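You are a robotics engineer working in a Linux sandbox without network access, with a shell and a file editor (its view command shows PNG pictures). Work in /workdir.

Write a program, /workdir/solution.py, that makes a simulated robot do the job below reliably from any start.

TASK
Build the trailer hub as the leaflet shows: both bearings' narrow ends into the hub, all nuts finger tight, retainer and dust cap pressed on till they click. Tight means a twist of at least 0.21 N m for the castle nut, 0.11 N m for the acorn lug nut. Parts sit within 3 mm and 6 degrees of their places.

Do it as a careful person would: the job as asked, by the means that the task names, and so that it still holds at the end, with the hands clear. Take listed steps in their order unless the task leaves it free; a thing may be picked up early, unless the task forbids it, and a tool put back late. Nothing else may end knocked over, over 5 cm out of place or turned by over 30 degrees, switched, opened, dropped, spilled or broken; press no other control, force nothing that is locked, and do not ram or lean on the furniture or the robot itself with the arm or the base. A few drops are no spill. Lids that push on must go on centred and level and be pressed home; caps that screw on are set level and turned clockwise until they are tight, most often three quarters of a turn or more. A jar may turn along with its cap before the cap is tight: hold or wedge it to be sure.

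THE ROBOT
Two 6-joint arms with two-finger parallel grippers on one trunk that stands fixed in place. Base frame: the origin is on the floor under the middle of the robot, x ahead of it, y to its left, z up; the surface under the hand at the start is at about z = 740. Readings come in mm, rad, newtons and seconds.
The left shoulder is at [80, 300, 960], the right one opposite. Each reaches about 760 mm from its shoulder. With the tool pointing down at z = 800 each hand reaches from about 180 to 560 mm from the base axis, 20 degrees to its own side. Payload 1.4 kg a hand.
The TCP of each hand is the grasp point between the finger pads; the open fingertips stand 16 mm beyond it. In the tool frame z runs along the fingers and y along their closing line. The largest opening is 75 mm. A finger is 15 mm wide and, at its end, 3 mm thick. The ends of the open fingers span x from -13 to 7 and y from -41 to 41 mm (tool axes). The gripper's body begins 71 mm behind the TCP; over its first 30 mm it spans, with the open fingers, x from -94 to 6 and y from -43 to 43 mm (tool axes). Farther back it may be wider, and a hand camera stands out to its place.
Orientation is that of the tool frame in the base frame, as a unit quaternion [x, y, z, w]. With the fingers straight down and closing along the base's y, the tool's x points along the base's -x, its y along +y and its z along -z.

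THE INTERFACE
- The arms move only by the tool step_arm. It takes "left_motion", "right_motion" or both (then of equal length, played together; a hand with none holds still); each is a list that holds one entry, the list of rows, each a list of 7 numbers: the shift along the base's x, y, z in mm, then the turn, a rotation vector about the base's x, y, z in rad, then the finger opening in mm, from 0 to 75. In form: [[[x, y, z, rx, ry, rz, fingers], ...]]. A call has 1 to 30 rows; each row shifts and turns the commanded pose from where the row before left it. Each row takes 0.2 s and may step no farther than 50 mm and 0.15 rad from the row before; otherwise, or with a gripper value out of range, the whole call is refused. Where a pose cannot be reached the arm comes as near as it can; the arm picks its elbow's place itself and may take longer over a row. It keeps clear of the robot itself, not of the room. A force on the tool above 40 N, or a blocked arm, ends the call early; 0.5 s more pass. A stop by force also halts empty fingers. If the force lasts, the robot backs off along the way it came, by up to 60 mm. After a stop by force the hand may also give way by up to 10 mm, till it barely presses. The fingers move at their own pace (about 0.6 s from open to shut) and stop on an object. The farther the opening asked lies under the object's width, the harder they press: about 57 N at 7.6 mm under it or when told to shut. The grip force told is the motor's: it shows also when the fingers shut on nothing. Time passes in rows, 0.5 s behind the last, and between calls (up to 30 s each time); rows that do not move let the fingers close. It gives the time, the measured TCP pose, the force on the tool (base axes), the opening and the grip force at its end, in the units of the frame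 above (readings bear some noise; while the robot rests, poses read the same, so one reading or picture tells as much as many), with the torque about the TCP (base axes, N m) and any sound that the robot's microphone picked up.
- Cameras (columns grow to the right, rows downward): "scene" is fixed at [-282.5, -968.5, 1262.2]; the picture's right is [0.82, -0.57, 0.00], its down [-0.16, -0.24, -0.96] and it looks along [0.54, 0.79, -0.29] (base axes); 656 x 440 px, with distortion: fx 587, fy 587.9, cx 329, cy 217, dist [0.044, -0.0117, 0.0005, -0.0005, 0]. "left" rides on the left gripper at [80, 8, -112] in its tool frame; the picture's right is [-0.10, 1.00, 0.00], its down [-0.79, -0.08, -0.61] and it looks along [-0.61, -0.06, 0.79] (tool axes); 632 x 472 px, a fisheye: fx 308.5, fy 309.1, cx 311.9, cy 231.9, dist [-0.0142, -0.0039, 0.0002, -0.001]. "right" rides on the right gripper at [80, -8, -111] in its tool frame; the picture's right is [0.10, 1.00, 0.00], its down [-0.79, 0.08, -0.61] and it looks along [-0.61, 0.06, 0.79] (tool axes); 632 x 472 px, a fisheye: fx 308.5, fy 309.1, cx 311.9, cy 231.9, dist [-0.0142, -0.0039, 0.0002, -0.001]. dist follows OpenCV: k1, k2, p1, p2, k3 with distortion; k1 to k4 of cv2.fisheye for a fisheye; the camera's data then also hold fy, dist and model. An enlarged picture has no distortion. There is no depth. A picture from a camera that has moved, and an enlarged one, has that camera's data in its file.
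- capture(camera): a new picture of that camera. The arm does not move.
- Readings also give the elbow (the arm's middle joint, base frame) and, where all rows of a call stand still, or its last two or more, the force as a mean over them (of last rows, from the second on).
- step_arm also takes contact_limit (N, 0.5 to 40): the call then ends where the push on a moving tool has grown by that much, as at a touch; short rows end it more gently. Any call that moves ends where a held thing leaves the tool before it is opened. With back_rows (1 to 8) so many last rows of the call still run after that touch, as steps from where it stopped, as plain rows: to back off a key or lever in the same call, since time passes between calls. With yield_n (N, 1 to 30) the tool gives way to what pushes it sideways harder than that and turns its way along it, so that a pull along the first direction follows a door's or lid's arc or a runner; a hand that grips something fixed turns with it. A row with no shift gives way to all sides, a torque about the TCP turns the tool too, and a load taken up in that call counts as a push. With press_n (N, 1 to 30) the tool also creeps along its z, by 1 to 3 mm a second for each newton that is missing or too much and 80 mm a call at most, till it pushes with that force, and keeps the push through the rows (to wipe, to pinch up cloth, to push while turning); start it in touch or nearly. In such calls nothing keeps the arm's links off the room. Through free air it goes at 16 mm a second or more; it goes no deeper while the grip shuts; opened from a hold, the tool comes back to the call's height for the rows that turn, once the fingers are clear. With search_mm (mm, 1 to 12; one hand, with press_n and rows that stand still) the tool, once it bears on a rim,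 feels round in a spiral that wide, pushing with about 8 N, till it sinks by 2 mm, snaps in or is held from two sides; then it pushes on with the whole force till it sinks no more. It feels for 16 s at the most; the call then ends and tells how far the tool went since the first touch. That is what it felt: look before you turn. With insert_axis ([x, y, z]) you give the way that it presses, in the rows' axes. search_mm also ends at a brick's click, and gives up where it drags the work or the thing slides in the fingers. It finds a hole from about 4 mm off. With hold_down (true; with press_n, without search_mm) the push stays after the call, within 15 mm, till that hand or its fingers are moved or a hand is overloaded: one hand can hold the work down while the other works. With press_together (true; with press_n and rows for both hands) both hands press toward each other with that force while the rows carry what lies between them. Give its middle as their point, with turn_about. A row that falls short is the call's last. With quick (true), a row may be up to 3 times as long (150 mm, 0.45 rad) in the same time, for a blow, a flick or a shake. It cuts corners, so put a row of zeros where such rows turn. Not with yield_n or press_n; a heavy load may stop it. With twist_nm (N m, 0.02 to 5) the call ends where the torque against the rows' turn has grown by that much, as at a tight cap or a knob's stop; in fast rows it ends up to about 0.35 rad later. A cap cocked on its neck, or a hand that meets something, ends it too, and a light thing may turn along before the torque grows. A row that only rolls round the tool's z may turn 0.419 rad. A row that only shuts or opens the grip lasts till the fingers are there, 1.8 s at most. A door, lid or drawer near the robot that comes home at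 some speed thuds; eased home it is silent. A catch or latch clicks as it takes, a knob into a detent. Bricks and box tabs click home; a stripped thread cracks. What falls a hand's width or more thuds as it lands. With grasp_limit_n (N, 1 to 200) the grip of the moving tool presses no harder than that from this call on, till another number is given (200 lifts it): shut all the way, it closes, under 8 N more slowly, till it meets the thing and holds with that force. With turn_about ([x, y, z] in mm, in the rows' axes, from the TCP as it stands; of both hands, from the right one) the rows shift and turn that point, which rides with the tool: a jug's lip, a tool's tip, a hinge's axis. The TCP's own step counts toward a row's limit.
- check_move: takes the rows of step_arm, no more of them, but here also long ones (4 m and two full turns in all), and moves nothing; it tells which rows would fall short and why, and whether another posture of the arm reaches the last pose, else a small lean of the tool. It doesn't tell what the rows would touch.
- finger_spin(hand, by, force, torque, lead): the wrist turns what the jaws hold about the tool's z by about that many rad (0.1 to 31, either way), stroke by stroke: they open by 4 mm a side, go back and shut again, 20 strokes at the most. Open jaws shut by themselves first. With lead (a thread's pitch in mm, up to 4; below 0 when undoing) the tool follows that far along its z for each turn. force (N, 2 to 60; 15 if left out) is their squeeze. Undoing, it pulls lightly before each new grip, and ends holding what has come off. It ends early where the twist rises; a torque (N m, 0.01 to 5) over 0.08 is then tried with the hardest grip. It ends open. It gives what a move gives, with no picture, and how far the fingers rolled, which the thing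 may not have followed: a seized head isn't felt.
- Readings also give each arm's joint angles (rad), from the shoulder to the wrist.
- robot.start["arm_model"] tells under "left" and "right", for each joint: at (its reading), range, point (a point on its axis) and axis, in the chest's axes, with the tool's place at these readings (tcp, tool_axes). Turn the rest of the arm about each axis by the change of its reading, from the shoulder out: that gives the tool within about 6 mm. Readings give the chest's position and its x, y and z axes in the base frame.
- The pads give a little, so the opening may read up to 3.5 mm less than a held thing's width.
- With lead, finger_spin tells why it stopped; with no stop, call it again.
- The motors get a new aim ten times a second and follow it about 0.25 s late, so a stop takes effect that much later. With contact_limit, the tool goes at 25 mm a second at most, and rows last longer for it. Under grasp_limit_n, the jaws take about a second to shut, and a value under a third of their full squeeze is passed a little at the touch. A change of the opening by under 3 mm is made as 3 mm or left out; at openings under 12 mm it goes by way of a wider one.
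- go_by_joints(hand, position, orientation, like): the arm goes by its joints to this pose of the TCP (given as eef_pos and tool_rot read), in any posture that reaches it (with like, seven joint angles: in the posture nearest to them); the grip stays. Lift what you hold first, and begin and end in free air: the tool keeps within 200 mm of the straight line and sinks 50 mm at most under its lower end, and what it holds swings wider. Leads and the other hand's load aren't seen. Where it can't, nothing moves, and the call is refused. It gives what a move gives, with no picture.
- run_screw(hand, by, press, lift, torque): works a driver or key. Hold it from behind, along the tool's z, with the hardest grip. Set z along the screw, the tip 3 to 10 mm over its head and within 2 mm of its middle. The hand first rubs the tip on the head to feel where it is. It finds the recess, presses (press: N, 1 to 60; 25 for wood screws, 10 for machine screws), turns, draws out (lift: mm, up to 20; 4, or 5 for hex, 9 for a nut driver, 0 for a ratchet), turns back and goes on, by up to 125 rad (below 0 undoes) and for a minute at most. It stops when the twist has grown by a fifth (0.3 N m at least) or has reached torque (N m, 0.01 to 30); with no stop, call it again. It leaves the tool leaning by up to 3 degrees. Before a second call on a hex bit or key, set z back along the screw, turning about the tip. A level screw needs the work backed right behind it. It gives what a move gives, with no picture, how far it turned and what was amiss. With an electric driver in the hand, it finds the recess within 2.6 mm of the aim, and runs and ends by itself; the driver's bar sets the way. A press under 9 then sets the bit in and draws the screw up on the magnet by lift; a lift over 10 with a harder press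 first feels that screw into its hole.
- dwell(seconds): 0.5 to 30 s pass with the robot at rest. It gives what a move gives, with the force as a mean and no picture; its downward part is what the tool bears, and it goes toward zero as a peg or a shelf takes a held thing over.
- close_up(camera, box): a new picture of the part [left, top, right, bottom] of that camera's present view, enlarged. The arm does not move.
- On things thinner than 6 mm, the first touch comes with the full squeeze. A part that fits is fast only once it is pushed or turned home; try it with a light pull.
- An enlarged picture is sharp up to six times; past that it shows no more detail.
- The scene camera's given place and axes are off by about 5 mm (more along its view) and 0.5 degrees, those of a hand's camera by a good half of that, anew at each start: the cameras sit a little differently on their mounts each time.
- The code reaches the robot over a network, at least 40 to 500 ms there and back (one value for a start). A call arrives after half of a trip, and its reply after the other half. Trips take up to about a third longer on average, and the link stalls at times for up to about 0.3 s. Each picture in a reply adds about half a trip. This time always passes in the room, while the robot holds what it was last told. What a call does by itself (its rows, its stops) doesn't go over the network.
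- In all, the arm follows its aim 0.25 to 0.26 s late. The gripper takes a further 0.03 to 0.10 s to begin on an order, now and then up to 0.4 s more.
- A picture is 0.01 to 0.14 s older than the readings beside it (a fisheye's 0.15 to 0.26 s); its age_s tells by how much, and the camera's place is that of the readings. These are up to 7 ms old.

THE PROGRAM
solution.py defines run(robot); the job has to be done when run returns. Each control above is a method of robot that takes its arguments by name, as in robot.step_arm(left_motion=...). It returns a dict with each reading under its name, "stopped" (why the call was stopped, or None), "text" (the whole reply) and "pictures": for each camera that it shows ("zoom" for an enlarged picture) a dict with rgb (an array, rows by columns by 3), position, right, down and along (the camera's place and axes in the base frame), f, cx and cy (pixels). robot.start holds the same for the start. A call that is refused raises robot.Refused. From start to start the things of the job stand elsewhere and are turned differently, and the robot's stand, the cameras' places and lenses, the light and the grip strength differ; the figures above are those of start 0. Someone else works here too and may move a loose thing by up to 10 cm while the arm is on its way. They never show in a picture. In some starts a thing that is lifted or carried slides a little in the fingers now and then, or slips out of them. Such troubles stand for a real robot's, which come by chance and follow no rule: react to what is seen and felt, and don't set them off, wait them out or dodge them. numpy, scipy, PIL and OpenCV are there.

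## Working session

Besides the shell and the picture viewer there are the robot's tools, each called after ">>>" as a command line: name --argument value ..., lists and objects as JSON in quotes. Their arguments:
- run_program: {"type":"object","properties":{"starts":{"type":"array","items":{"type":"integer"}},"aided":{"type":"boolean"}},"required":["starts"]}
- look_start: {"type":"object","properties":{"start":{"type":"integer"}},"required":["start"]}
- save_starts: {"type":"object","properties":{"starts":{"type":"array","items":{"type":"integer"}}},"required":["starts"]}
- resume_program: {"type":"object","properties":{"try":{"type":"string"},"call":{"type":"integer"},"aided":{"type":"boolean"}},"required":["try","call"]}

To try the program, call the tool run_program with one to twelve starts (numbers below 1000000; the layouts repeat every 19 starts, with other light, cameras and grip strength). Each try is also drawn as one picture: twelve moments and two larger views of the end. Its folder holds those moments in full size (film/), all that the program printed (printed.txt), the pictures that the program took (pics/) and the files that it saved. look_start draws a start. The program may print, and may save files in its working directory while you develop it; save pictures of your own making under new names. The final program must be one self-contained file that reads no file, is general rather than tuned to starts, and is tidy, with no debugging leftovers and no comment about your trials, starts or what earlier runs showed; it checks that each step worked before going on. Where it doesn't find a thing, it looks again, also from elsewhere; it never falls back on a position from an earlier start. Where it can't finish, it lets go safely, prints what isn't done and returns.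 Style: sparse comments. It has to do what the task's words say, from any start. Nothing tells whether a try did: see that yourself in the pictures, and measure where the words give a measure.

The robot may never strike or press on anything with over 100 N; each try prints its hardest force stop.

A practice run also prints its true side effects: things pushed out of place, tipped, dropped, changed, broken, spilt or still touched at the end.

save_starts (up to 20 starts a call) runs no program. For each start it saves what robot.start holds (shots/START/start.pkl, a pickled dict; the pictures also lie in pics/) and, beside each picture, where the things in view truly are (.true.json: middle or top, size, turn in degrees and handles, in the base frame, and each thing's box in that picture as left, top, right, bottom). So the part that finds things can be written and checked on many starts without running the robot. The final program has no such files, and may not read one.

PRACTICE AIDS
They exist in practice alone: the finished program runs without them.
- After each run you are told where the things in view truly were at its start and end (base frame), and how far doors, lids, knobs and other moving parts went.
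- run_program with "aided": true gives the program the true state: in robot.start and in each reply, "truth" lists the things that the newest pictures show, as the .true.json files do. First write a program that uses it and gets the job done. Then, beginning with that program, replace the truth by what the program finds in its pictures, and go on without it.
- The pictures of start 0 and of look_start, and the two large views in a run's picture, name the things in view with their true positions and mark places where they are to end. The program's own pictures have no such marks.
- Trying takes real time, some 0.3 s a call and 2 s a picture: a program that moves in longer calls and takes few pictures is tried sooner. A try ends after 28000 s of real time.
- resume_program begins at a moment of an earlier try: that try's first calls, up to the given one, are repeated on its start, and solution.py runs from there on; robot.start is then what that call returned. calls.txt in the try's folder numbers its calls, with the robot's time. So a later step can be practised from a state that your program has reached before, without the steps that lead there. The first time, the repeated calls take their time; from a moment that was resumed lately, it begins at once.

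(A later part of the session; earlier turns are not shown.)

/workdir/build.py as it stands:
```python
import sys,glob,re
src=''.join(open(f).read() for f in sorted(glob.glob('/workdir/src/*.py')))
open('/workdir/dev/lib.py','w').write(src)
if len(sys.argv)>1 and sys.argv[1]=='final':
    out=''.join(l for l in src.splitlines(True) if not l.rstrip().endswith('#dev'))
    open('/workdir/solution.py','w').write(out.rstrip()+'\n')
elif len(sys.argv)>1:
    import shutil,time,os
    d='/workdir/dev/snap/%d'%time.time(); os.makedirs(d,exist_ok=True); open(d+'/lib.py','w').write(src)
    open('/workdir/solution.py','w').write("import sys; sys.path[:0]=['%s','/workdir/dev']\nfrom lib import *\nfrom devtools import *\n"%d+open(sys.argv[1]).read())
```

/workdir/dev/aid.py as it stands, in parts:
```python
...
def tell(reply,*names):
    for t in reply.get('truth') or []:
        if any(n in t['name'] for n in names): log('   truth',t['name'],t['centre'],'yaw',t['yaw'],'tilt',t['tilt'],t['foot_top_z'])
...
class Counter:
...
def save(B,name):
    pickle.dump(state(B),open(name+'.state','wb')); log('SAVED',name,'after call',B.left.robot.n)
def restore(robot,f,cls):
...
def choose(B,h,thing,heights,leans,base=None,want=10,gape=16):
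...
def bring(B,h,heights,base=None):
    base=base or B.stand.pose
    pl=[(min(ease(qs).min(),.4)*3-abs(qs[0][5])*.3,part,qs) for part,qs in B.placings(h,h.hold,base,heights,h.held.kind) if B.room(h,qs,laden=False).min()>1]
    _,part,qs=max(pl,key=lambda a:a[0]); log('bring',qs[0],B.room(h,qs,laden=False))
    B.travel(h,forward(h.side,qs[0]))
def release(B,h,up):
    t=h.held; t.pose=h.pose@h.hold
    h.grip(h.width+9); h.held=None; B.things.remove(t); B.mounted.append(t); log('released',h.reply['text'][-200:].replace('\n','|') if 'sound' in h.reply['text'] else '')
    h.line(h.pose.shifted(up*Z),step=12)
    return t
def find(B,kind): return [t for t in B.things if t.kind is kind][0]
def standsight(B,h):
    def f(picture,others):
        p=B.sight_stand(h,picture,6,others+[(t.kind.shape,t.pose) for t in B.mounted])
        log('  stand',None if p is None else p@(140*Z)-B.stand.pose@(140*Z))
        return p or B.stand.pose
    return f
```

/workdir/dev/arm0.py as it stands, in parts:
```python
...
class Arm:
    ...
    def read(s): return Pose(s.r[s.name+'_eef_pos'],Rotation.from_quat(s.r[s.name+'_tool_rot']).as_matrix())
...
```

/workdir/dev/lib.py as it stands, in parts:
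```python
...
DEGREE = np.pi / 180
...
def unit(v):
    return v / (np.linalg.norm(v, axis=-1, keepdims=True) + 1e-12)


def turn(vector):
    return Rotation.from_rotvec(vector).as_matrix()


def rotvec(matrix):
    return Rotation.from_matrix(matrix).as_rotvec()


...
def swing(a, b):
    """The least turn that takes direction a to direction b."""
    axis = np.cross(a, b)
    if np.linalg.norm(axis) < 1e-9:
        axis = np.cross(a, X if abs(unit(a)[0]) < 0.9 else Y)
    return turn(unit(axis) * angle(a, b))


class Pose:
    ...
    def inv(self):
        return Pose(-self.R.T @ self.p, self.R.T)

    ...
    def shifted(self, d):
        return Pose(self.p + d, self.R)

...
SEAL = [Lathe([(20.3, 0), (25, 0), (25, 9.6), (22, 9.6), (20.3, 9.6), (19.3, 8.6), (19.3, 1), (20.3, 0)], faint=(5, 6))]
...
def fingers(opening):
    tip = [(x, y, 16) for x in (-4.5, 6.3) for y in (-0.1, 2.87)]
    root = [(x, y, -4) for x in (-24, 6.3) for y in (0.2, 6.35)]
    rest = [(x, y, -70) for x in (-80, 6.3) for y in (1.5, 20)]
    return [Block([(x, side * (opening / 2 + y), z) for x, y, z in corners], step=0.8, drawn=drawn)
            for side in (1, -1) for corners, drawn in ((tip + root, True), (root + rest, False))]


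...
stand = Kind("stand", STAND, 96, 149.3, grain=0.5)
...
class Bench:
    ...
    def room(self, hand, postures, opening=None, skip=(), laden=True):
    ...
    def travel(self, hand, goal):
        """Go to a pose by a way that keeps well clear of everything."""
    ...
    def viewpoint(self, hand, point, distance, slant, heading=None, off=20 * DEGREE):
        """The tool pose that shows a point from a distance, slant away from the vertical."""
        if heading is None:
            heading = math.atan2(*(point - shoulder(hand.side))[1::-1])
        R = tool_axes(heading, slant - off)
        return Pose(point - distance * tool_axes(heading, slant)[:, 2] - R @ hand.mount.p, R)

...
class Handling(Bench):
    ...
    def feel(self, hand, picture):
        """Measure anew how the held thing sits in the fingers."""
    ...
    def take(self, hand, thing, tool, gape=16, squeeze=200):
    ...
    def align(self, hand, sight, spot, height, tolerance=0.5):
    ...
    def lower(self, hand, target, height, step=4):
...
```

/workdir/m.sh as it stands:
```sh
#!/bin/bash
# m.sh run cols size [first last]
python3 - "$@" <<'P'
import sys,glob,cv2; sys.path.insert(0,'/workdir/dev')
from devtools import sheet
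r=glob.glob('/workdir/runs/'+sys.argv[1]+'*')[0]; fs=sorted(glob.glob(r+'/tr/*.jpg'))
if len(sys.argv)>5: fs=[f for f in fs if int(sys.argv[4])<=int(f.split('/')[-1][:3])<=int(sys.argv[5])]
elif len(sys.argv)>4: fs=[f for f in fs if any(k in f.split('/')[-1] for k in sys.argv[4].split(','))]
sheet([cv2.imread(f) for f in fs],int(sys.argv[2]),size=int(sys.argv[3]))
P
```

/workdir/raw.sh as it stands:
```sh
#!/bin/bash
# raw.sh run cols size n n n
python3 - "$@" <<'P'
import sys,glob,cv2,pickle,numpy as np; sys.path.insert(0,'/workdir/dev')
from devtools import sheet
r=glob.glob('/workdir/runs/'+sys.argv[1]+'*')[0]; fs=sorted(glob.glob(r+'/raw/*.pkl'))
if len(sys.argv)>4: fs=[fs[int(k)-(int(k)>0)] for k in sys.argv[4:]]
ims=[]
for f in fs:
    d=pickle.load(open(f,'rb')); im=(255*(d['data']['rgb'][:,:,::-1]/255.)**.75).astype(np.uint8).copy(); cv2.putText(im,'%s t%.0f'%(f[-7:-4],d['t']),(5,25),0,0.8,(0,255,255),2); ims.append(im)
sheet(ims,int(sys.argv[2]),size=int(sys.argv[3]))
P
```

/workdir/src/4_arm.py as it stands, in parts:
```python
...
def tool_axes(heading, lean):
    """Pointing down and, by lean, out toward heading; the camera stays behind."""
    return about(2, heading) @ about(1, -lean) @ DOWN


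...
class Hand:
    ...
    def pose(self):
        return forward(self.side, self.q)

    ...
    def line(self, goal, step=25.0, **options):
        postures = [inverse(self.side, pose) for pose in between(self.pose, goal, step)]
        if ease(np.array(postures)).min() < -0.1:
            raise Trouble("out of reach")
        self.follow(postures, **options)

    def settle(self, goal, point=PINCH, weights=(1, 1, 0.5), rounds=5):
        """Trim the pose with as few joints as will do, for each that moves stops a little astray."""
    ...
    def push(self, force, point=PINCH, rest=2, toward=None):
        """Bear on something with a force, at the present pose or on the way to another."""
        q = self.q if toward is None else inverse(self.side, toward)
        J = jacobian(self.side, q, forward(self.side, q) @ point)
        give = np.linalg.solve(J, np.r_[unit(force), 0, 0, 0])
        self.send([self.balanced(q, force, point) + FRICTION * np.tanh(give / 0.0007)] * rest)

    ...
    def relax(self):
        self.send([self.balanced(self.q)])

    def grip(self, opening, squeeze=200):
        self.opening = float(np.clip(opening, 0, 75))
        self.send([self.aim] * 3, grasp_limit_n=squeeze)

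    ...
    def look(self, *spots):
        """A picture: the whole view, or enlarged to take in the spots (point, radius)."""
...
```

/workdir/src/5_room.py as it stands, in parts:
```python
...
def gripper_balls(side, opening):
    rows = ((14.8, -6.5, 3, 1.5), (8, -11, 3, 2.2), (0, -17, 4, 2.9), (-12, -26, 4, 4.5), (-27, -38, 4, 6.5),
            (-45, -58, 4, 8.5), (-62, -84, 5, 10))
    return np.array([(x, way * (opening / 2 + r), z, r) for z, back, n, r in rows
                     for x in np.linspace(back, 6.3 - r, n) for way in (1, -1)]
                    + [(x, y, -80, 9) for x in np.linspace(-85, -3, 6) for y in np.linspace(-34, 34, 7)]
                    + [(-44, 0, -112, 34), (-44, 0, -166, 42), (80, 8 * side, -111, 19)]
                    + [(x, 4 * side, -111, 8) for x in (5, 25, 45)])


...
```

```bash
cd /workdir && cut -c1-420 runs/019_start2/log.txt | grep -v settle; ./m.sh 019 5 300
```

```text
  78.1 choose grease seal (np.float64(0.0), array([ 2.2 , 14.2 , 23.13, 25.56], dtype=float32), array([-0.47,  0.31,  2.51,  0.33,  1.57,  0.49]))
  78.1   travel left [244.57 370.82 803.5 ] attempts 0 n 29
  82.2   see grease seal [ 5.65  0.26 -0.75] z 739.45 tilt 0.98 0.83
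  84.3   see grease seal [-0.36 -1.51 -1.46] z 737.99 tilt 1.43 0.79
  91.0   gripped grease seal w 34.60 1.80 miss [3.38 1.48 0.95] moved [ 0.67 -0.92  0.6 ]
  92.8   lifted w 34.20 [-0.2  0.7 -0.9]
  92.8 bring [ 0.18  0.5   1.43  1.22  1.57 -0.02] [16.32  2.17  2.17]
  92.8   travel left [405.16 238.6  920.48] attempts 2 n 40
  98.0    truth hub grease seal [399.0, 247.0, 905.0] yaw -151.00 tilt 0 [900.0, 911.0]
  98.0   stand [ 0.31 -1.44 -1.26]
 100.5   lower to 120 at [  0.19   0.83 118.88] F [-0.1 -0.8  0.9] w 47.40 None []
 102.4   lower to 80 at [-0.3  -1.76 78.17] F [-0.3  0.5  0.6] w 47.70 None []
 102.4    truth hub grease seal [398.0, 246.0, 822.0] yaw -151.00 tilt 1 [816.0, 827.0]
 102.4   feel grease seal [ 0.47 -2.23 -0.63] [0.33 0.46 0.  ] 0.57 w 47.70
 102.4   stand [ 0.86 -1.93 -1.  ]
 102.4   align [-2.41 -4.03  4.55] 0.52
 109.8   feel grease seal [ 0.05  0.   -0.04] [-0.12  0.15 -0.  ] 0.55 w 47.70
 109.8   stand [ 1.46 -1.01 -0.42]
 109.8   align [-0.3  -1.09  0.04] 0.52
 111.4    truth hub grease seal [400.0, 249.0, 817.0] yaw -152.00 tilt 1 [812.0, 823.0]
 111.4 grip 53.40
 111.4 SAVED sealabove after call 23
 113.1   lower to 66 at [-0.6   0.14 68.16] F [0.1 0.1 6.1] w 47.70 None []
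 113.1    truth hub grease seal [399.0, 250.0, 812.0] yaw -153.00 tilt 1 [807.0, 818.0]
 130.3   press 8 {'search_mm': 3} time_s: 130.3|left_eef_pos: [398.2, 247.5, 822.6]|left_tool_rot: [0.11, 0.993, 0.014, -0.031]|left_ft_force: [-5.4, 1.9, 8.7]|left_mean force: [1.75, 0.15, 8.6]|left_ft_torque: [-0.12, -0.26, -0.03]|left_gripper_width: 47.7|left_gripper_force: 52.7|left_joint  [-5.4  1.9  8.7]
 130.3    truth hub grease seal [393.0, 251.0, 813.0] yaw -152.00 tilt 1 [807.0, 818.0]
 130.3 time_s: 130.3
left_eef_pos: [398.2, 247.5, 822.6]
left_tool_rot: [0.11, 0.993, 0.014, -0.031]
left_ft_force: [-5.4, 1.9, 8.7]
left_mean force: [1.75, 0.15, 8.6]
left_ft_torque: [-0.12, -0.26, -0.03]
left_gripper_width: 47.7
left_gripper_force: 52.7
left_joint angles: [0.171, 0.634, 0.0, 1.644, 0.929, 1.595, -0.047]
left_elbow: [233.9, 270.0, 1173.1]
right_eef_pos: [306.4, -337.9, 982.1]
right_tool_rot: [0.036, 0.999, 0.017, 0.022]
right_ft_force: [0.8, -0.1, 0.1]
right_mean force: [0.92, -0.06, 0.17]
right_ft_torque: [0.01, 0.01, -0.02]
right_gripper_width: 74.9
right_gripper_force: 0.0
right_joint angles: [-0.162, 0.042, 0.0, 1.768, 1.292, 1.532, -0.091]
right_elbow: [91.1, -304.9, 1224.1]
left joints allow a turn about the tool's z of: [2.094, -2.094]
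the left tool went since the first touch: [-5.1, 0.3, 0.3]
chest position: [-0.1, -0.0, 960.0]
chest axes: [[1.0, 0.0, 0.0002], [0.0, 1.0, 0.0], [-0.0002, 0.0, 1.0]]
 130.3 [-6.71 -0.01 68.23]
 130.3 ['stopped', 'text', 'time_s', 'left_eef_pos', 'left_tool_rot', 'left_ft_force', 'left_mean force', 'left_ft_torque', 'left_gripper_width', 'left_gripper_force', 'left_joint angles', 'left_elbow', 'right_eef_pos', 'right_tool_rot', 'right_ft_force', 'right_mean force', 'right_ft_torque', 'right_gripper_width', 'right_gripper_force', 'right_joint angles', 'right_elbow', "left joints allow a turn about the tool's
 132.9    truth hub grease seal [397.0, 251.0, 807.0] yaw -149.00 tilt 18 [792.0, 823.0]
 136.0    truth hub grease seal [397.0, 251.0, 807.0] yaw -149.00 tilt 18 [792.0, 823.0]
 136.0 SAVED seal after call 31
```

```bash
cd /workdir && ./raw.sh 019 2 700 5 6 7 8; ls runs/019_start2/raw
```

```text
001.pkl
002.pkl
003.pkl
004.pkl
005.pkl
006.pkl
007.pkl
008.pkl
```

View /tmp/m.png

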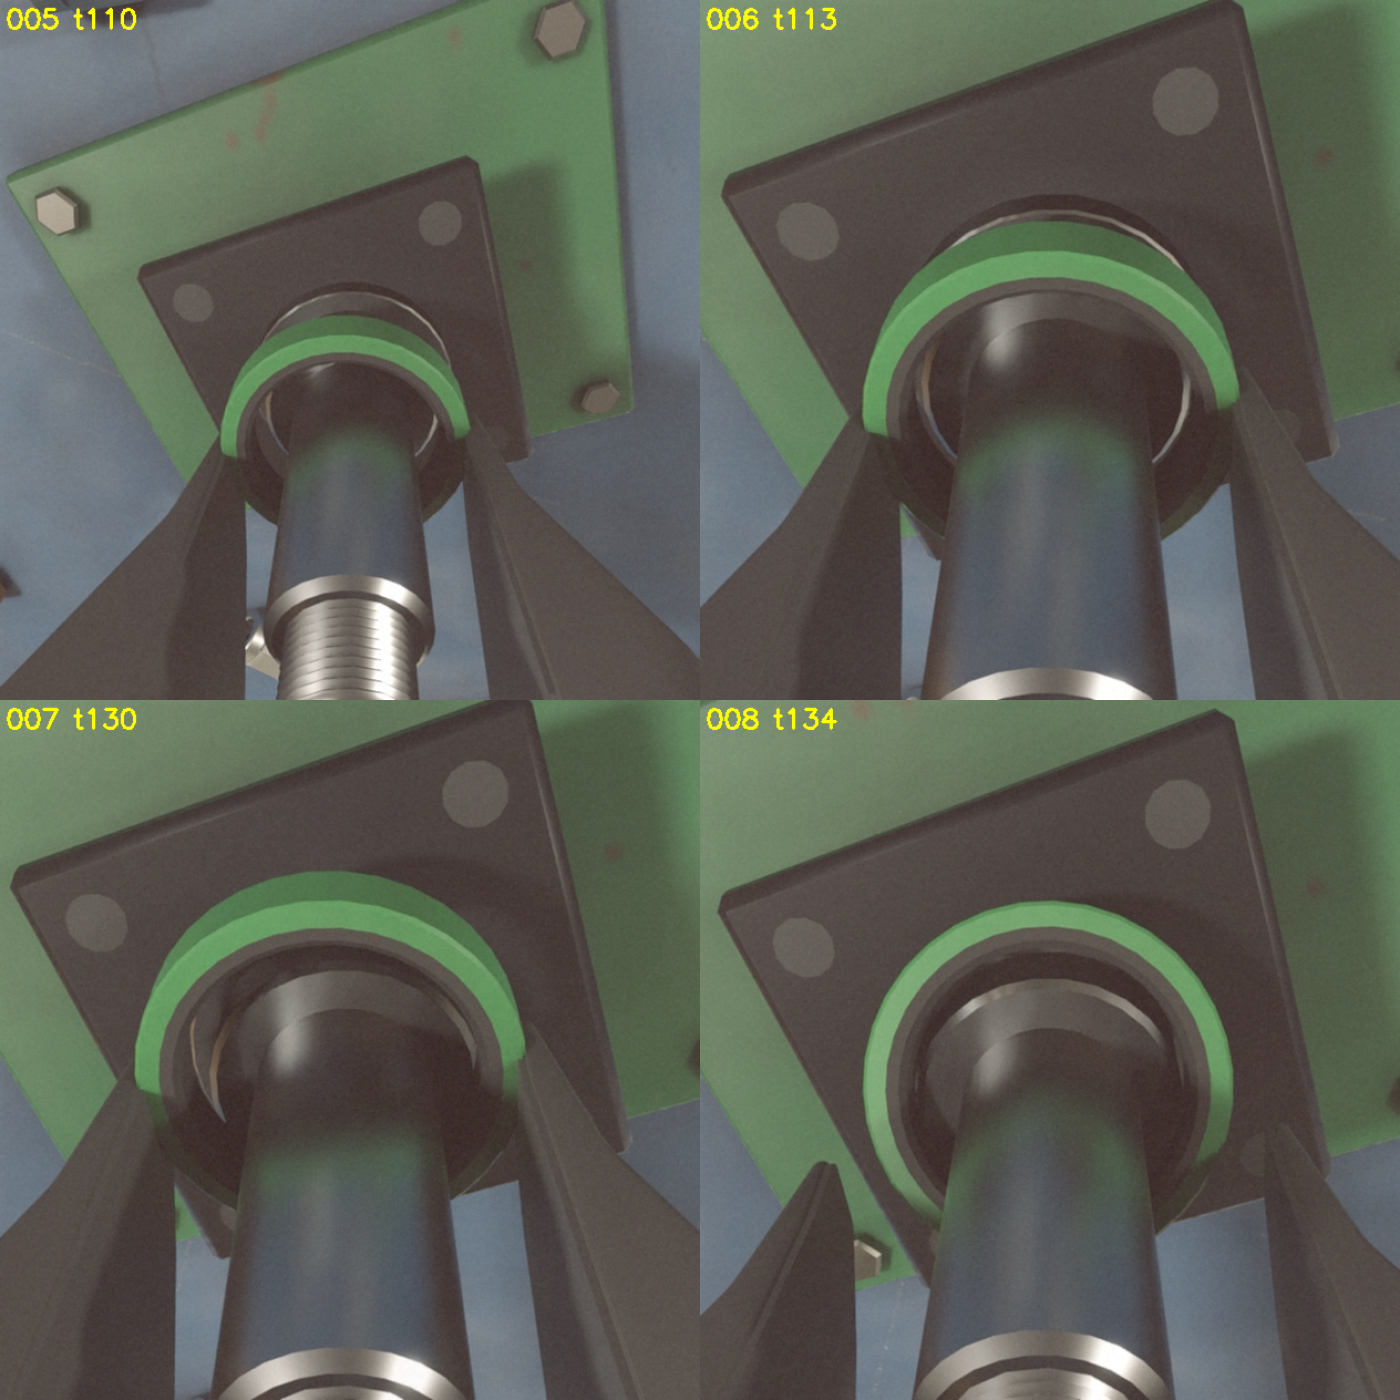

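```bash
cd /workdir && cat > dev/x4.py <<'E'
from aid import *
def run(robot):
    robot=Counter(robot); B=restore(robot,'/workdir/runs/019_start2/sealabove.state',Handling); h=B.left
    sight=standsight(B,h); spot=(B.stand.pose@(60*Z),70)
    T=B.align(h,sight,spot,70); 
    for dx,dy in ((0,0),(0.7,0),(1.4,0),(-0.7,0),(0.7,0.7),(0.7,-0.7),(0,0.7),(0,-0.7)):
        goal=Pose(T@[dx,dy,69.5],(h.pose@h.hold).R)@h.hold.inv
        h.settle(goal,h.hold.p)
        a=T.inv@(h.pose@h.hold.p)
        h.push(-4*Z,h.hold.p); b=T.inv@(h.pose@h.hold.p); f=h.force
        h.push(-20*Z,h.hold.p,rest=3); c=T.inv@(h.pose@h.hold.p)
        log('peck',a,b,f,c,h.force); tell(h.reply,'seal')
        if c[2]<64: break
        h.relax()
    h.look(spot)
E
python3 build.py dev/x4.py
```

```text
(no output)
```

>>> resume_program --try "019_start2" --call 58 --aided true

```text
start 2: the program ran to its end; ended at 168 s after 52 calls; force stops 0; side effects: wj seal is still touched; picture: runs/020_start2/film.png
truly, at the start (base frame, mm): hub grease seal middle [244.0, 370.0, 745.0], turned -85.0 degrees; tapered hub bearing middle [337.0, -32.0, 757.0], turned -138.0 degrees; alloy wheel hub middle [392.0, 498.0, 777.0], turned 173.0 degrees; tapered hub bearing middle [266.0, -113.0, 757.0], turned -94.0 degrees; spindle washer middle [350.0, -130.0, 759.0], turned -94.0 degrees; castle nut middle [294.0, 305.0, 748.0], turned 57.0 degrees; nut retainer middle [568.0, -88.0, 747.0], turned 147.0 degrees; hub dust cap middle [252.0, 497.0, 758.0], turned 118.0 degrees; acorn lug nut middle [307.0, 225.0, 750.0], turned 170.0 degrees; acorn lug nut middle [437.0, -206.0, 750.0], turned 149.0 degrees; acorn lug nut middle [486.0, -3.0, 750.0], turned -9.0 degrees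; acorn lug nut middle [235.0, 125.0, 750.0], turned -42.0 degrees; acorn lug nut middle [533.0, 172.0, 750.0], turned 120.0 degrees; hub parts board middle [347.0, -44.0, 749.0], turned -94.0 degrees; leaflet middle [707.0, 279.0, 873.0], turned -93.0 degrees
truly, at the end (base frame, mm): hub grease seal middle [399.0, 250.0, 812.0], turned -154.0 degrees; tapered hub bearing middle [337.0, -32.0, 757.0], turned -138.0 degrees; alloy wheel hub middle [392.0, 498.0, 777.0], turned 173.0 degrees; tapered hub bearing middle [266.0, -113.0, 757.0], turned -94.0 degrees; spindle washer middle [350.0, -130.0, 759.0], turned -94.0 degrees; castle nut middle [294.0, 305.0, 748.0], turned 57.0 degrees; nut retainer middle [568.0, -88.0, 747.0], turned 147.0 degrees; hub dust cap middle [252.0, 497.0, 758.0], turned 118.0 degrees; acorn lug nut middle [307.0, 225.0, 750.0], turned 170.0 degrees; acorn lug nut middle [437.0, -206.0, 750.0], turned 149.0 degrees; acorn lug nut middle [486.0, -3.0, 750.0], turned -9.0 degrees; acorn lug nut middle [235.0, 125.0, 750.0], turned -42.0 degrees; acorn lug nut middle [533.0, 172.0, 750.0], turned 120.0 degrees; leaflet middle [707.0, 279.0, 873.0], turned -93.0 degrees; hub parts board middle [347.0, -44.0, 749.0], turned -94.0 degrees
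```

```bash
cd /workdir && cut -c1-220 runs/020_start2/log.txt | grep -v xsettle
```

```text
 111.4   feel grease seal [-0.01 -0.01 -0.03] [-0.07 -0.16  0.  ] 0.56 w 47.70
 111.4   stand [ 1.77 -1.24 -0.56]
 111.4   align [ 0.22 -0.26  4.11] 0.92
 113.2    settle [ 0.49 -0.66 -0.54 -0.07  0.01  0.09] [ 0.    2.72  0.   -4.    0.    9.88]
 114.3    settle [-1.43  0.3  -0.05 -0.07  0.28 -0.11] [ 0.    0.    0.    5.62 -0.   -1.58]
 115.4    settle [ 0.91  0.48 -0.63 -0.13 -0.07 -0.01] [  0.     3.09  -0.    -4.78   0.   -10.62]
 116.5    settle [-0.98  0.25 -0.1  -0.08  0.2   0.29] [0.   0.   0.   3.8  0.   1.41]
 117.6    settle [-0.69  0.38 -0.12 -0.04  0.14  0.29] [ 0.   -0.    0.    2.85  0.   -1.62]
 118.7   feel grease seal [-0.01 -0.01  0.09] [0.13 0.1  0.  ] 0.56 w 47.70
 118.7   stand [ 1.28 -0.83 -0.5 ]
 118.7   align [-0.58 -0.71  0.23] 0.35
 118.7    settle [ 0.59  0.7  -0.12 -0.06 -0.27  0.  ] [ 0.    0.    0.   -1.88  3.32 -2.93]
 120.3    settle [-0.72  0.58 -0.1  -0.17 -0.02  0.1 ] [ 0.   -0.    0.    3.07  0.   -6.21]
 121.4    settle [ 0.39 -0.35 -0.22 -0.12 -0.25  0.25] [ 0.   -0.   -0.   -2.04  0.    6.74]
 122.5    settle [-0.45 -0.76 -0.15 -0.1  -0.12  0.13] [ 0.    0.    0.    0.    0.   15.05]
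 123.6    settle [ 0.34  0.3  -0.2  -0.21 -0.19 -0.27] [ 0.    0.    0.    0.    0.   -8.59]
 124.7    settle [ 0.26  0.02 -0.45  0.   -0.    0.  ] [0. 0. 0. 0. 0. 0.]
 127.1 peck [-0.26 -0.03 70.4 ] [ 0.76  0.14 68.27] [-0.3  0.8  7. ] [-0.74 -0.32 66.48] [ 2.4 -0.5 23.5]
 127.1    truth hub grease seal [400.0, 249.0, 812.0] yaw -154.00 tilt 0 [807.0, 817.0]
 128.2    settle [ 0.45 -0.23  0.56 -0.   -0.    0.  ] [ 0.   -3.22  0.    0.    0.    2.41]
 129.3    settle [ 0.41 -0.22  0.21  0.01  0.04  0.  ] [0. 0. 0. 0. 0. 0.]
 131.7 peck [ 0.29  0.21 69.08] [ 1.27  0.06 68.18] [1.7 0.3 6.7] [ 0.93 -0.58 66.43] [ 1.1  0.7 22.9]
 131.7    truth hub grease seal [400.0, 249.0, 812.0] yaw -154.00 tilt 0 [807.0, 817.0]
 132.8    settle [ 0.55  0.57  0.38 -0.    0.    0.  ] [  0.    -2.35   0.     0.     0.   -10.92]
 133.9    settle [ 0.05 -0.07  0.06  0.02  0.09  0.37] [0. 0. 0. 0. 0. 0.]
 136.2 peck [ 1.34  0.06 69.39] [ 1.37  0.16 68.17] [2.9 0.6 6.7] [ 1.13  0.21 66.43] [ 2.4  0.6 22.3]
 136.2    truth hub grease seal [400.0, 250.0, 812.0] yaw -154.00 tilt 0 [807.0, 817.0]
 137.3    settle [-2.4  -0.76  0.44 -0.    0.    0.  ] [ 0.    0.    0.    8.37 -4.88  4.68]
 138.4    settle [ 1.08 -0.22 -0.24  0.12 -0.57 -0.13] [ 0.    0.    0.   -4.57  0.    0.  ]
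 139.5    settle [-1.8  -0.16  0.04  0.12 -0.07 -0.08] [ 0.    0.   -0.    6.34  0.    7.37]
 140.6    settle [ 1.25  0.52 -0.24  0.03 -0.56 -0.3 ] [  0.     0.    -0.    -4.46   0.   -14.6 ]
 141.7    settle [-1.74  0.3   0.04  0.13 -0.07  0.1 ] [0.   0.   0.   6.56 0.   1.39]
 145.2 peck [-4.46 -0.16 69.8 ] [-3.35 -0.24 68.5 ] [0.8 0.5 8.7] [-3.7  -0.18 67.15] [ 1.9  0.1 21.8]
 145.2    truth hub grease seal [396.0, 250.0, 812.0] yaw -154.00 tilt 1 [807.0, 818.0]
 146.3    settle [ 4.22  0.45  0.1  -0.   -0.   -0.  ] [ 0.   -0.   -4.85 -8.42  4.98 -5.1 ]
 147.4    settle [-2.08  0.45 -0.15 -0.04  0.97  0.13] [0.   2.35 0.   7.26 0.   0.  ]
 148.5    settle [ 0.05  0.42  0.   -0.03  0.56  0.13] [0. 0. 0. 0. 0. 0.]
 150.9 peck [ 0.66  0.28 69.49] [ 0.8   0.16 68.02] [0.8 1.1 7.4] [ 0.03 -0.41 66.58] [ 0.4  0.6 23.8]
 150.9    truth hub grease seal [400.0, 251.0, 812.0] yaw -155.00 tilt 0 [807.0, 817.0]
 152.0    settle [-0.36 -0.47  0.41 -0.   -0.    0.  ] [0.   0.   0.   0.   0.   9.15]
 153.1    settle [-0.63 -0.46  0.07 -0.08  0.11 -0.17] [ 0.    0.    0.    2.09 -3.02  0.  ]
 154.2    settle [ 0.21 -0.19 -0.   -0.01 -0.04 -0.2 ] [0. 0. 0. 0. 0. 0.]
 156.5 peck [ 0.49 -0.51 69.5 ] [ 0.66 -0.53 68.03] [0.2 1.4 6.5] [-1.16 -0.23 66.55] [ 3.2 -0.4 22.2]
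 156.5    truth hub grease seal [400.0, 250.0, 812.0] yaw -154.00 tilt 0 [807.0, 817.0]
 157.6    settle [-0.69  0.18  0.25  0.    0.   -0.  ] [0.   0.   0.   2.73 0.   0.  ]
 158.7    settle [-0.6  -0.88  0.23  0.08 -0.06 -0.1 ] [ 0.    0.   -0.    1.63 -4.4   1.83]
 159.8    settle [ 0.09  0.08  0.18  0.15 -0.17 -0.05] [0. 0. 0. 0. 0. 0.]
 162.2 peck [-0.09  0.62 69.14] [ 0.89  0.47 68.23] [ 1.6 -0.3  8.2] [ 0.08 -0.44 66.79] [ 1.9  0.3 22.6]
 162.2    truth hub grease seal [400.0, 250.0, 812.0] yaw -154.00 tilt 0 [807.0, 817.0]
 163.3    settle [-0.65 -0.86  0.25  0.    0.   -0.  ] [ 0.   -0.   -0.    1.83 -4.02  3.65]
 164.6    settle [ 0.25 -0.27  0.19  0.15 -0.17 -0.  ] [0. 0. 0. 0. 0. 0.]
 167.0 peck [-0.25 -0.43 69.13] [ 0.32  0.18 68.32] [1.4 1.6 7.2] [-0.24  0.98 66.88] [ 1.8 -1.1 22.9]
 167.0    truth hub grease seal [399.0, 250.0, 812.0] yaw -154.00 tilt 0 [807.0, 817.0]
```

```bash
cd /workdir && cat > dev/x4.py <<'E'
from aid import *
def rel(h,T,u):
    p=h.pose@h.hold; d=T.inv@p.p; return np.r_[d, np.degrees(rotvec(swing(T.axis,p.axis)))[:2]], h.force
def hook(B,h,T,height,tilt,u,seat,off=2.5,err=0):
    part=h.pose@h.hold; level=swing(part.axis,T.axis)@part.R; pt=h.hold.p
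    tip=turn(np.cross(T.axis,u)*tilt)
    goal=Pose(T@((height+3.5)*Z)+off*u+err*np.cross(Z,u),tip@level)@h.hold.inv
    h.line(goal,rest=2); h.settle(goal,pt,rounds=2); log('start',*rel(h,T,u))
    h.push(-2*Z,pt,toward=h.pose.shifted(-3*Z)); log('down',*rel(h,T,u))
    h.push(-2*Z-3*u,pt); log('drag',*rel(h,T,u))
    h.push(-2*Z-5*u,pt); log('drag',*rel(h,T,u)); tell(h.reply,'seal')
    for s in (0.5,0):
        g=Pose(h.pose@pt,turn(np.cross(T.axis,u)*tilt*s)@level)@h.hold.inv
        h.push(-6*Z-3*u,pt,toward=g); log('level',*rel(h,T,u)); tell(h.reply,'seal')
    h.push(-10*Z,pt); log('push',*rel(h,T,u)); tell(h.reply,'seal')
    h.relax()
def run(robot):
    robot=Counter(robot); B=restore(robot,'/workdir/runs/019_start2/sealabove.state',Handling); h=B.left
    sight=standsight(B,h); spot=(B.stand.pose@(60*Z),70)
    T=sight(h.look(spot),[(fingers(h.width),h.pose),(SEAL,h.pose@h.hold)])
    for s,err in ((1,0),(-1,0),(1,1.5),(-1,-1.5)):
        u=unit(h.pose.R[:,0]*[1,1,0])*s; log('u',u,err)
        hook(B,h,T,68,5*DEGREE,u,57.5,err=err)
        h.look(spot)
        h.push(6*Z,h.hold.p,toward=h.pose.shifted(6*Z)); log('up',*rel(h,T,u))
E
python3 build.py dev/x4.py
```

```text
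(no output)
```

>>> resume_program --try "019_start2" --call 58 --aided true

```text
start 2: the program ran to its end; ended at 157 s after 45 calls; force stops 0; side effects: wj seal is still touched; picture: runs/021_start2/film.png
truly, at the start (base frame, mm): hub grease seal middle [244.0, 370.0, 745.0], turned -85.0 degrees; tapered hub bearing middle [337.0, -32.0, 757.0], turned -138.0 degrees; alloy wheel hub middle [392.0, 498.0, 777.0], turned 173.0 degrees; tapered hub bearing middle [266.0, -113.0, 757.0], turned -94.0 degrees; spindle washer middle [350.0, -130.0, 759.0], turned -94.0 degrees; castle nut middle [294.0, 305.0, 748.0], turned 57.0 degrees; nut retainer middle [568.0, -88.0, 747.0], turned 147.0 degrees; hub dust cap middle [252.0, 497.0, 758.0], turned 118.0 degrees; acorn lug nut middle [307.0, 225.0, 750.0], turned 170.0 degrees; acorn lug nut middle [437.0, -206.0, 750.0], turned 149.0 degrees; acorn lug nut middle [486.0, -3.0, 750.0], turned -9.0 degrees; acorn lug nut middle [235.0, 125.0, 750.0], turned -42.0 degrees; acorn lug nut middle [533.0, 172.0, 750.0], turned 120.0 degrees; hub parts board middle [347.0, -44.0, 749.0], turned -94.0 degrees; leaflet middle [707.0, 279.0, 873.0], turned -93.0 degrees
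truly, at the end (base frame, mm): hub grease seal middle [405.0, 249.0, 819.0], turned -135.0 degrees; tapered hub bearing middle [337.0, -32.0, 757.0], turned -138.0 degrees; alloy wheel hub middle [392.0, 498.0, 777.0], turned 173.0 degrees; tapered hub bearing middle [266.0, -113.0, 757.0], turned -94.0 degrees; spindle washer middle [350.0, -130.0, 759.0], turned -94.0 degrees; castle nut middle [294.0, 305.0, 748.0], turned 57.0 degrees; nut retainer middle [568.0, -88.0, 747.0], turned 147.0 degrees; hub dust cap middle [252.0, 497.0, 758.0], turned 118.0 degrees; acorn lug nut middle [307.0, 225.0, 750.0], turned 170.0 degrees; acorn lug nut middle [437.0, -206.0, 750.0], turned 149.0 degrees; acorn lug nut middle [486.0, -3.0, 750.0], turned -9.0 degrees; acorn lug nut middle [235.0, 125.0, 750.0], turned -42.0 degrees; acorn lug nut middle [533.0, 172.0, 750.0], turned 120.0 degrees; leaflet middle [707.0, 279.0, 873.0], turned -93.0 degrees; hub parts board middle [347.0, -44.0, 749.0], turned -94.0 degrees
```

```bash
cd /workdir && cut -c1-220 runs/021_start2/log.txt | grep -v settle
```

```text
 111.4   stand [ 1.77 -1.21 -0.59]
 111.4 u [-0.97  0.25 -0.  ] 0
 113.2 start [-2.79  0.48 71.62 -1.22 -4.76] [ 2.1 -0.9 -0.4]
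 114.3 down [-5.64 -0.02 67.93 -1.13 -4.48] [ 0.1 -0.7  5.3]
 115.3 drag [ 1.11 -2.5  68.67 -1.37 -5.71] [-3.3  0.6  1.7]
 116.5 drag [ 8.44 -3.68 71.26 -1.58 -6.78] [-4.1  1.5  0.1]
 116.5    truth hub grease seal [406.0, 248.0, 815.0] yaw -153.00 tilt 6 [806.0, 823.0]
 117.6 level [ 8.25 -2.76 68.31 -0.41 -2.45] [-6.3  2.4  4.8]
 117.6    truth hub grease seal [406.0, 248.0, 812.0] yaw -152.00 tilt 1 [807.0, 818.0]
 118.7 level [ 7.35 -2.62 68.65  0.11  0.36] [-6.3  1.   5.6]
 118.7    truth hub grease seal [406.0, 248.0, 812.0] yaw -152.00 tilt 4 [805.0, 819.0]
 119.8 push [ 6.08 -2.42 67.67  0.17  0.64] [ 0.6  0.7 13.4]
 119.8    truth hub grease seal [406.0, 248.0, 812.0] yaw -152.00 tilt 4 [805.0, 819.0]
 122.1 up [ 7.01 -0.98 89.31  0.15  0.24] [-0.3  0.7 -1.7]
 122.1 u [ 0.97 -0.25 -0.  ] 0
 123.4 start [ 2.36 -0.71 70.93  1.44  5.24] [-1.8 -0.5 -0.7]
 124.5 down [ 2.97 -0.09 65.76  1.44  5.36] [1.7 0.6 2.9]
 125.6 drag [ 2.63  0.96 67.15  1.49  5.35] [ 6.1 -1.4  3.7]
 126.7 drag [ 2.64  1.31 67.02  1.47  5.3 ] [11.8 -2.5  4.6]
 126.7    truth hub grease seal [404.0, 249.0, 809.0] yaw -149.00 tilt 8 [799.0, 819.0]
 127.8 level [ 6.2   1.01 66.18  0.95  2.77] [17.6 -5.2 10.3]
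 127.8    truth hub grease seal [406.0, 249.0, 810.0] yaw -149.00 tilt 9 [799.0, 820.0]
 128.9 level [10.79 -0.3  66.02  0.2  -0.12] [17.  -2.7 11. ]
 128.9    truth hub grease seal [406.0, 249.0, 811.0] yaw -148.00 tilt 6 [802.0, 819.0]
 130.0 push [11.2  -1.1  64.68  0.08 -0.1 ] [ 5.1 -0.6 12.8]
 130.0    truth hub grease seal [406.0, 249.0, 811.0] yaw -148.00 tilt 6 [802.0, 819.0]
 132.3 up [12.82 -1.66 82.92  0.11 -0.57] [-0.9  0.2 -2.3]
 132.3 u [-0.96  0.26 -0.  ] 1.50
 135.8 start [-0.99 -1.12 70.52 -1.24 -5.04] [ 2.1 -0.6 -1.5]
 136.8 down [ 0.51 -0.27 68.89 -1.19 -5.46] [ 0.  -0.4  7.7]
 137.9 drag [13.62 -3.06 70.28 -1.62 -7.71] [-2.6  1.3  0. ]
 139.0 drag [14.88 -3.64 70.53 -1.72 -7.63] [-6.2  1.4  0.1]
 139.0    truth hub grease seal [406.0, 248.0, 815.0] yaw -148.00 tilt 1 [809.0, 820.0]
 140.1 level [12.98 -3.43 68.4  -0.67 -1.94] [-6.   0.5  5.1]
 140.1    truth hub grease seal [406.0, 248.0, 813.0] yaw -148.00 tilt 4 [806.0, 821.0]
 141.2 level [12.33 -3.67 65.42 -0.09  0.52] [-5.4  1.2  4.5]
 141.2    truth hub grease seal [406.0, 248.0, 811.0] yaw -148.00 tilt 8 [801.0, 820.0]
 142.3 push [ 9.29 -2.15 62.62  0.35  1.31] [ 2.2 -1.  12.5]
 142.3    truth hub grease seal [405.0, 249.0, 809.0] yaw -148.00 tilt 11 [797.0, 821.0]
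 144.6 up [11.52 -2.18 82.04  0.29  0.39] [-0.8  0.2 -1.7]
 144.6 u [ 0.96 -0.26 -0.  ] -1.50
 148.1 start [ 3.38 -2.74 71.63  1.63  4.5 ] [-1.1  0.2 -0.6]
 149.2 down [ 5.21 -2.82 64.84  1.85  4.05] [-0.3  0.5  1.7]
 150.3 drag [ 3.31 -1.55 62.72  2.16  4.16] [ 3.8 -1.2  1.9]
 151.3 drag [ 3.38 -0.81 61.97  2.35  3.94] [11.1 -0.8  3.6]
 151.3    truth hub grease seal [401.0, 250.0, 807.0] yaw -148.00 tilt 13 [794.0, 820.0]
 152.4 level [ 6.48 -0.33 60.87  1.65  2.28] [18.6 -2.9 10.5]
 152.4    truth hub grease seal [401.0, 250.0, 807.0] yaw -148.00 tilt 14 [793.0, 820.0]
 153.5 level [12.01 -1.09 56.97  0.59 -1.13] [ 4.6 -1.4  8.1]
 153.5    truth hub grease seal [400.0, 250.0, 801.0] yaw -135.00 tilt 0 [796.0, 806.0]
 154.6 push [14.16 -3.   56.68  0.44 -1.57] [ 0.2  1.1 12.8]
 154.6    truth hub grease seal [400.0, 250.0, 801.0] yaw -135.00 tilt 0 [796.0, 806.0]
 156.9 up [20.29 -3.89 76.78  0.13 -3.44] [-0.7  0.  -1.2]
```

```bash
cd /workdir && cat > dev/x5.py <<'E'
from aid import *
def run(robot):
    robot=Counter(robot); B=restore(robot,'/workdir/runs/011_start2/calibrated.state',Handling); h=B.left
    sight=standsight(B,h); spot=(B.stand.centre,100)
    R=tool_axes(-0.15,0); h.opening=48
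    B.travel(h,Pose(B.stand.pose@(200*Z),R)); h.line(Pose(B.stand.pose@(105*Z),R),rest=2)
    T=sight(h.look(spot),[(fingers(h.width),h.pose)])
    for x,w in ((0,48),(8,48),(14,48),(18,48),(-15,48),(0,41),(0,60)):
        h.opening=w
        g=Pose(T@(95*Z)-R[:,0]*x,R); h.line(g,rest=2); h.settle(g,rounds=3)
        h.line(g.shifted(-22*Z),step=4,rest=2); log('x',x,w,'top in tool',h.pose.inv@(T@(149.3*Z)),h.force)
        h.line(h.pose.shifted(14*Z))
    B.travel(B.right,B.viewpoint(B.right,T@(150*Z),300,70*DEGREE)); B.right.look((T@(150*Z),70))
E
python3 build.py dev/x5.py
```

```text
(no output)
```

>>> resume_program --try "011_start2" --call 35 --aided true

```text
start 2: the program ran to its end; ended at 142 s after 43 calls; force stops 0; side effects: none; picture: runs/022_start2/film.png
truly, at the start (base frame, mm): hub grease seal middle [244.0, 370.0, 745.0], turned -85.0 degrees; tapered hub bearing middle [337.0, -32.0, 757.0], turned -138.0 degrees; alloy wheel hub middle [392.0, 498.0, 777.0], turned 173.0 degrees; tapered hub bearing middle [266.0, -113.0, 757.0], turned -94.0 degrees; spindle washer middle [350.0, -130.0, 759.0], turned -94.0 degrees; castle nut middle [294.0, 305.0, 748.0], turned 57.0 degrees; nut retainer middle [568.0, -88.0, 747.0], turned 147.0 degrees; hub dust cap middle [252.0, 497.0, 758.0], turned 118.0 degrees; acorn lug nut middle [307.0, 225.0, 750.0], turned 170.0 degrees; acorn lug nut middle [437.0, -206.0, 750.0], turned 149.0 degrees; acorn lug nut middle [486.0, -3.0, 750.0], turned -9.0 degrees; acorn lug nut middle [235.0, 125.0, 750.0], turned -42.0 degrees; acorn lug nut middle [533.0, 172.0, 750.0], turned 120.0 degrees; hub parts board middle [347.0, -44.0, 749.0], turned -94.0 degrees; leaflet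 middle [707.0, 279.0, 873.0], turned -93.0 degrees
truly, at the end (base frame, mm): hub grease seal middle [244.0, 370.0, 745.0], turned -85.0 degrees; tapered hub bearing middle [337.0, -32.0, 757.0], turned -138.0 degrees; alloy wheel hub middle [392.0, 498.0, 777.0], turned 173.0 degrees; tapered hub bearing middle [266.0, -113.0, 757.0], turned -94.0 degrees; spindle washer middle [350.0, -130.0, 759.0], turned -94.0 degrees; castle nut middle [294.0, 305.0, 748.0], turned 57.0 degrees; nut retainer middle [568.0, -88.0, 747.0], turned 147.0 degrees; hub dust cap middle [252.0, 497.0, 758.0], turned 118.0 degrees; acorn lug nut middle [307.0, 225.0, 750.0], turned 170.0 degrees; acorn lug nut middle [437.0, -206.0, 750.0], turned 149.0 degrees; acorn lug nut middle [486.0, -3.0, 750.0], turned -9.0 degrees; acorn lug nut middle [235.0, 125.0, 750.0], turned -42.0 degrees; acorn lug nut middle [533.0, 172.0, 750.0], turned 120.0 degrees; hub parts board middle [347.0, -44.0, 749.0], turned -94.0 degrees; leaflet middle [707.0, 279.0, 873.0], turned -93.0 degrees
```

```bash
cd /workdir && cut -c1-220 runs/022_start2/log.txt | grep -v settle; ./raw.sh 022 2 600
```

```text
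  78.1   travel left [401.98 241.68 939.86] attempts 0 n 17
  82.8   stand [ 1.55  0.15 -1.3 ]
  90.2 x 0 48 top in tool [ -0.28   0.4  -62.52] [ 1.5 -0.4 12.9]
  98.4 x 8 48 top in tool [  7.72  -0.26 -62.78] [ 2.  -0.7 12.6]
 106.5 x 14 48 top in tool [ 14.02  -0.59 -62.32] [ 3.1  0.2 12.3]
 114.7 x 18 48 top in tool [ 18.85  -0.4  -77.21] [-0.3 -0.5  1.4]
 122.9 x -15 48 top in tool [-14.51   0.43 -63.31] [ 0.4  0.4 13. ]
 127.7 x 0 41 top in tool [ -0.11  -0.78 -62.99] [ 0.7 -0.2 12. ]
 134.8 x 0 60 top in tool [  0.18  -0.08 -62.44] [ 0.4  0.  12.2]
 136.2   travel right [320.26 122.84 981.71] attempts 0 n 48
```

```bash
cd /workdir && python3 - <<'E'
s=open('src/5_room.py').read()
s=s.replace("(-45, -58, 4, 8.5), (-62, -84, 5, 10))","(-45, -58, 4, 8.5), (-62, -84, 5, 10))")
s=s.replace("""[(x, y, -80, 9) for x in np.linspace(-85, -3, 6) for y in np.linspace(-34, 34, 7)]""","""[(x, y, -70, 9) for x in np.linspace(-85, -2, 6) for y in np.linspace(-34, 34, 7)]""")
open('src/5_room.py','w').write(s)
s=open('dev/aid.py').read()
s=s.replace("B.room(h,qs,laden=False).min()>1]","B.room(h,qs,opening=h.held.kind.width-2,laden=False).min()>1]")
open('dev/aid.py','w').write(s)
E
cat > dev/x2.py <<'E'
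from aid import *
def run(robot):
    robot=Counter(robot); B=restore(robot,'/workdir/runs/011_start2/calibrated.state',Handling); h=B.left
    spot=(B.stand.centre,110); sight=standsight(B,h)
    t=find(B,seal); B.take(h,t,choose(B,h,t,[162,100,58],[-15],want=0))
    bring(B,h,[162,100,58]); hold=h.hold; tell(h.reply,'seal')
    T=sight(h.look(spot),[(fingers(h.width),h.pose)])
    B.lower(h,T,120,10); B.lower(h,T,80,10); tell(h.reply,'seal')
    T=B.align(h,sight,(B.stand.pose@(60*Z),65),71); tell(vars(h),'seal'); log('grip',h.reply['left_gripper_force'])
    save(B,'sealabove')
    B.lower(h,T,64); tell(h.reply,'seal'); B.lower(h,T,54); h.look((B.stand.pose@(65*Z),45)); tell(vars(h),'seal'); 
    h.relax(); h.grip(60); t.pose=B.stand.pose@Pose(57.5*Z); h.held=None; B.things.remove(t); B.mounted.append(t); tell(h.reply,'seal')
    h.line(h.pose.shifted(20*Z)); h.look((B.stand.pose@(65*Z),45)); h.line(h.pose.shifted(80*Z)); tell(vars(h),'seal')
    save(B,'seal')
    t=find(B,inner); B.take(h,t,choose(B,h,t,[162,100,72],[0,10,20,30],want=0))
    bring(B,h,[162,100,78]); T=B.align(h,sight,spot,154,2); B.lower(h,T,135); T=B.align(h,sight,spot,134)
    for z,s in ((124,4),(74,10)): B.lower(h,T,z,s); tell(h.reply,'bearing','seal')
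    release(B,h,90); h.look(spot); tell(vars(h),'bearing','seal')
    save(B,'inner')
    t=find(B,hub); h.load=7; B.take(h,t,choose(B,h,t,[160,100,57],[10,20],want=10))
    h.settle(h.pose); log(h.aim-h.read)
    B.feel(h,h.look((h.pose@h.hold@(50*Z),90)))
    save(B,'hub')
    bring(B,h,[165,100,57]); h.look(); tell(h.reply,'wheel hub')
E
python3 build.py dev/x2.py
```

```text
(no output)
```

>>> resume_program --try "011_start2" --call 35 --aided true

```text
start 2: the program ran to its end; ended at 188 s after 76 calls; force stops 0; side effects: wj hub is still touched; wj hub does not stay where it was left; picture: runs/023_start2/film.png
truly, at the start (base frame, mm): hub grease seal middle [244.0, 370.0, 745.0], turned -85.0 degrees; tapered hub bearing middle [337.0, -32.0, 757.0], turned -138.0 degrees; alloy wheel hub middle [392.0, 498.0, 777.0], turned 173.0 degrees; tapered hub bearing middle [266.0, -113.0, 757.0], turned -94.0 degrees; spindle washer middle [350.0, -130.0, 759.0], turned -94.0 degrees; castle nut middle [294.0, 305.0, 748.0], turned 57.0 degrees; nut retainer middle [568.0, -88.0, 747.0], turned 147.0 degrees; hub dust cap middle [252.0, 497.0, 758.0], turned 118.0 degrees; acorn lug nut middle [307.0, 225.0, 750.0], turned 170.0 degrees; acorn lug nut middle [437.0, -206.0, 750.0], turned 149.0 degrees; acorn lug nut middle [486.0, -3.0, 750.0], turned -9.0 degrees; acorn lug nut middle [235.0, 125.0, 750.0], turned -42.0 degrees; acorn lug nut middle [533.0, 172.0, 750.0], turned 120.0 degrees; hub parts board middle [347.0, -44.0, 749.0], turned -94.0 degrees; leaflet middle [707.0, 279.0, 873.0], turned -93.0 degrees
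truly, at the end (base frame, mm): hub grease seal middle [400.0, 250.0, 801.0], turned -13.0 degrees; tapered hub bearing middle [400.0, 250.0, 814.0], turned -90.0 degrees; alloy wheel hub middle [399.0, 249.0, 941.0], turned 112.0 degrees; tapered hub bearing middle [266.0, -113.0, 757.0], turned -94.0 degrees; spindle washer middle [350.0, -129.0, 759.0], turned -94.0 degrees; castle nut middle [294.0, 305.0, 748.0], turned 57.0 degrees; nut retainer middle [568.0, -88.0, 747.0], turned 147.0 degrees; hub dust cap middle [252.0, 497.0, 758.0], turned 118.0 degrees; acorn lug nut middle [307.0, 225.0, 750.0], turned 170.0 degrees; acorn lug nut middle [437.0, -206.0, 750.0], turned 149.0 degrees; acorn lug nut middle [486.0, -3.0, 750.0], turned -9.0 degrees; acorn lug nut middle [235.0, 125.0, 750.0], turned -42.0 degrees; acorn lug nut middle [533.0, 172.0, 750.0], turned 120.0 degrees; leaflet middle [707.0, 279.0, 873.0], turned -93.0 degrees; hub parts board middle [347.0, -44.0, 749.0], turned -94.0 degrees
```

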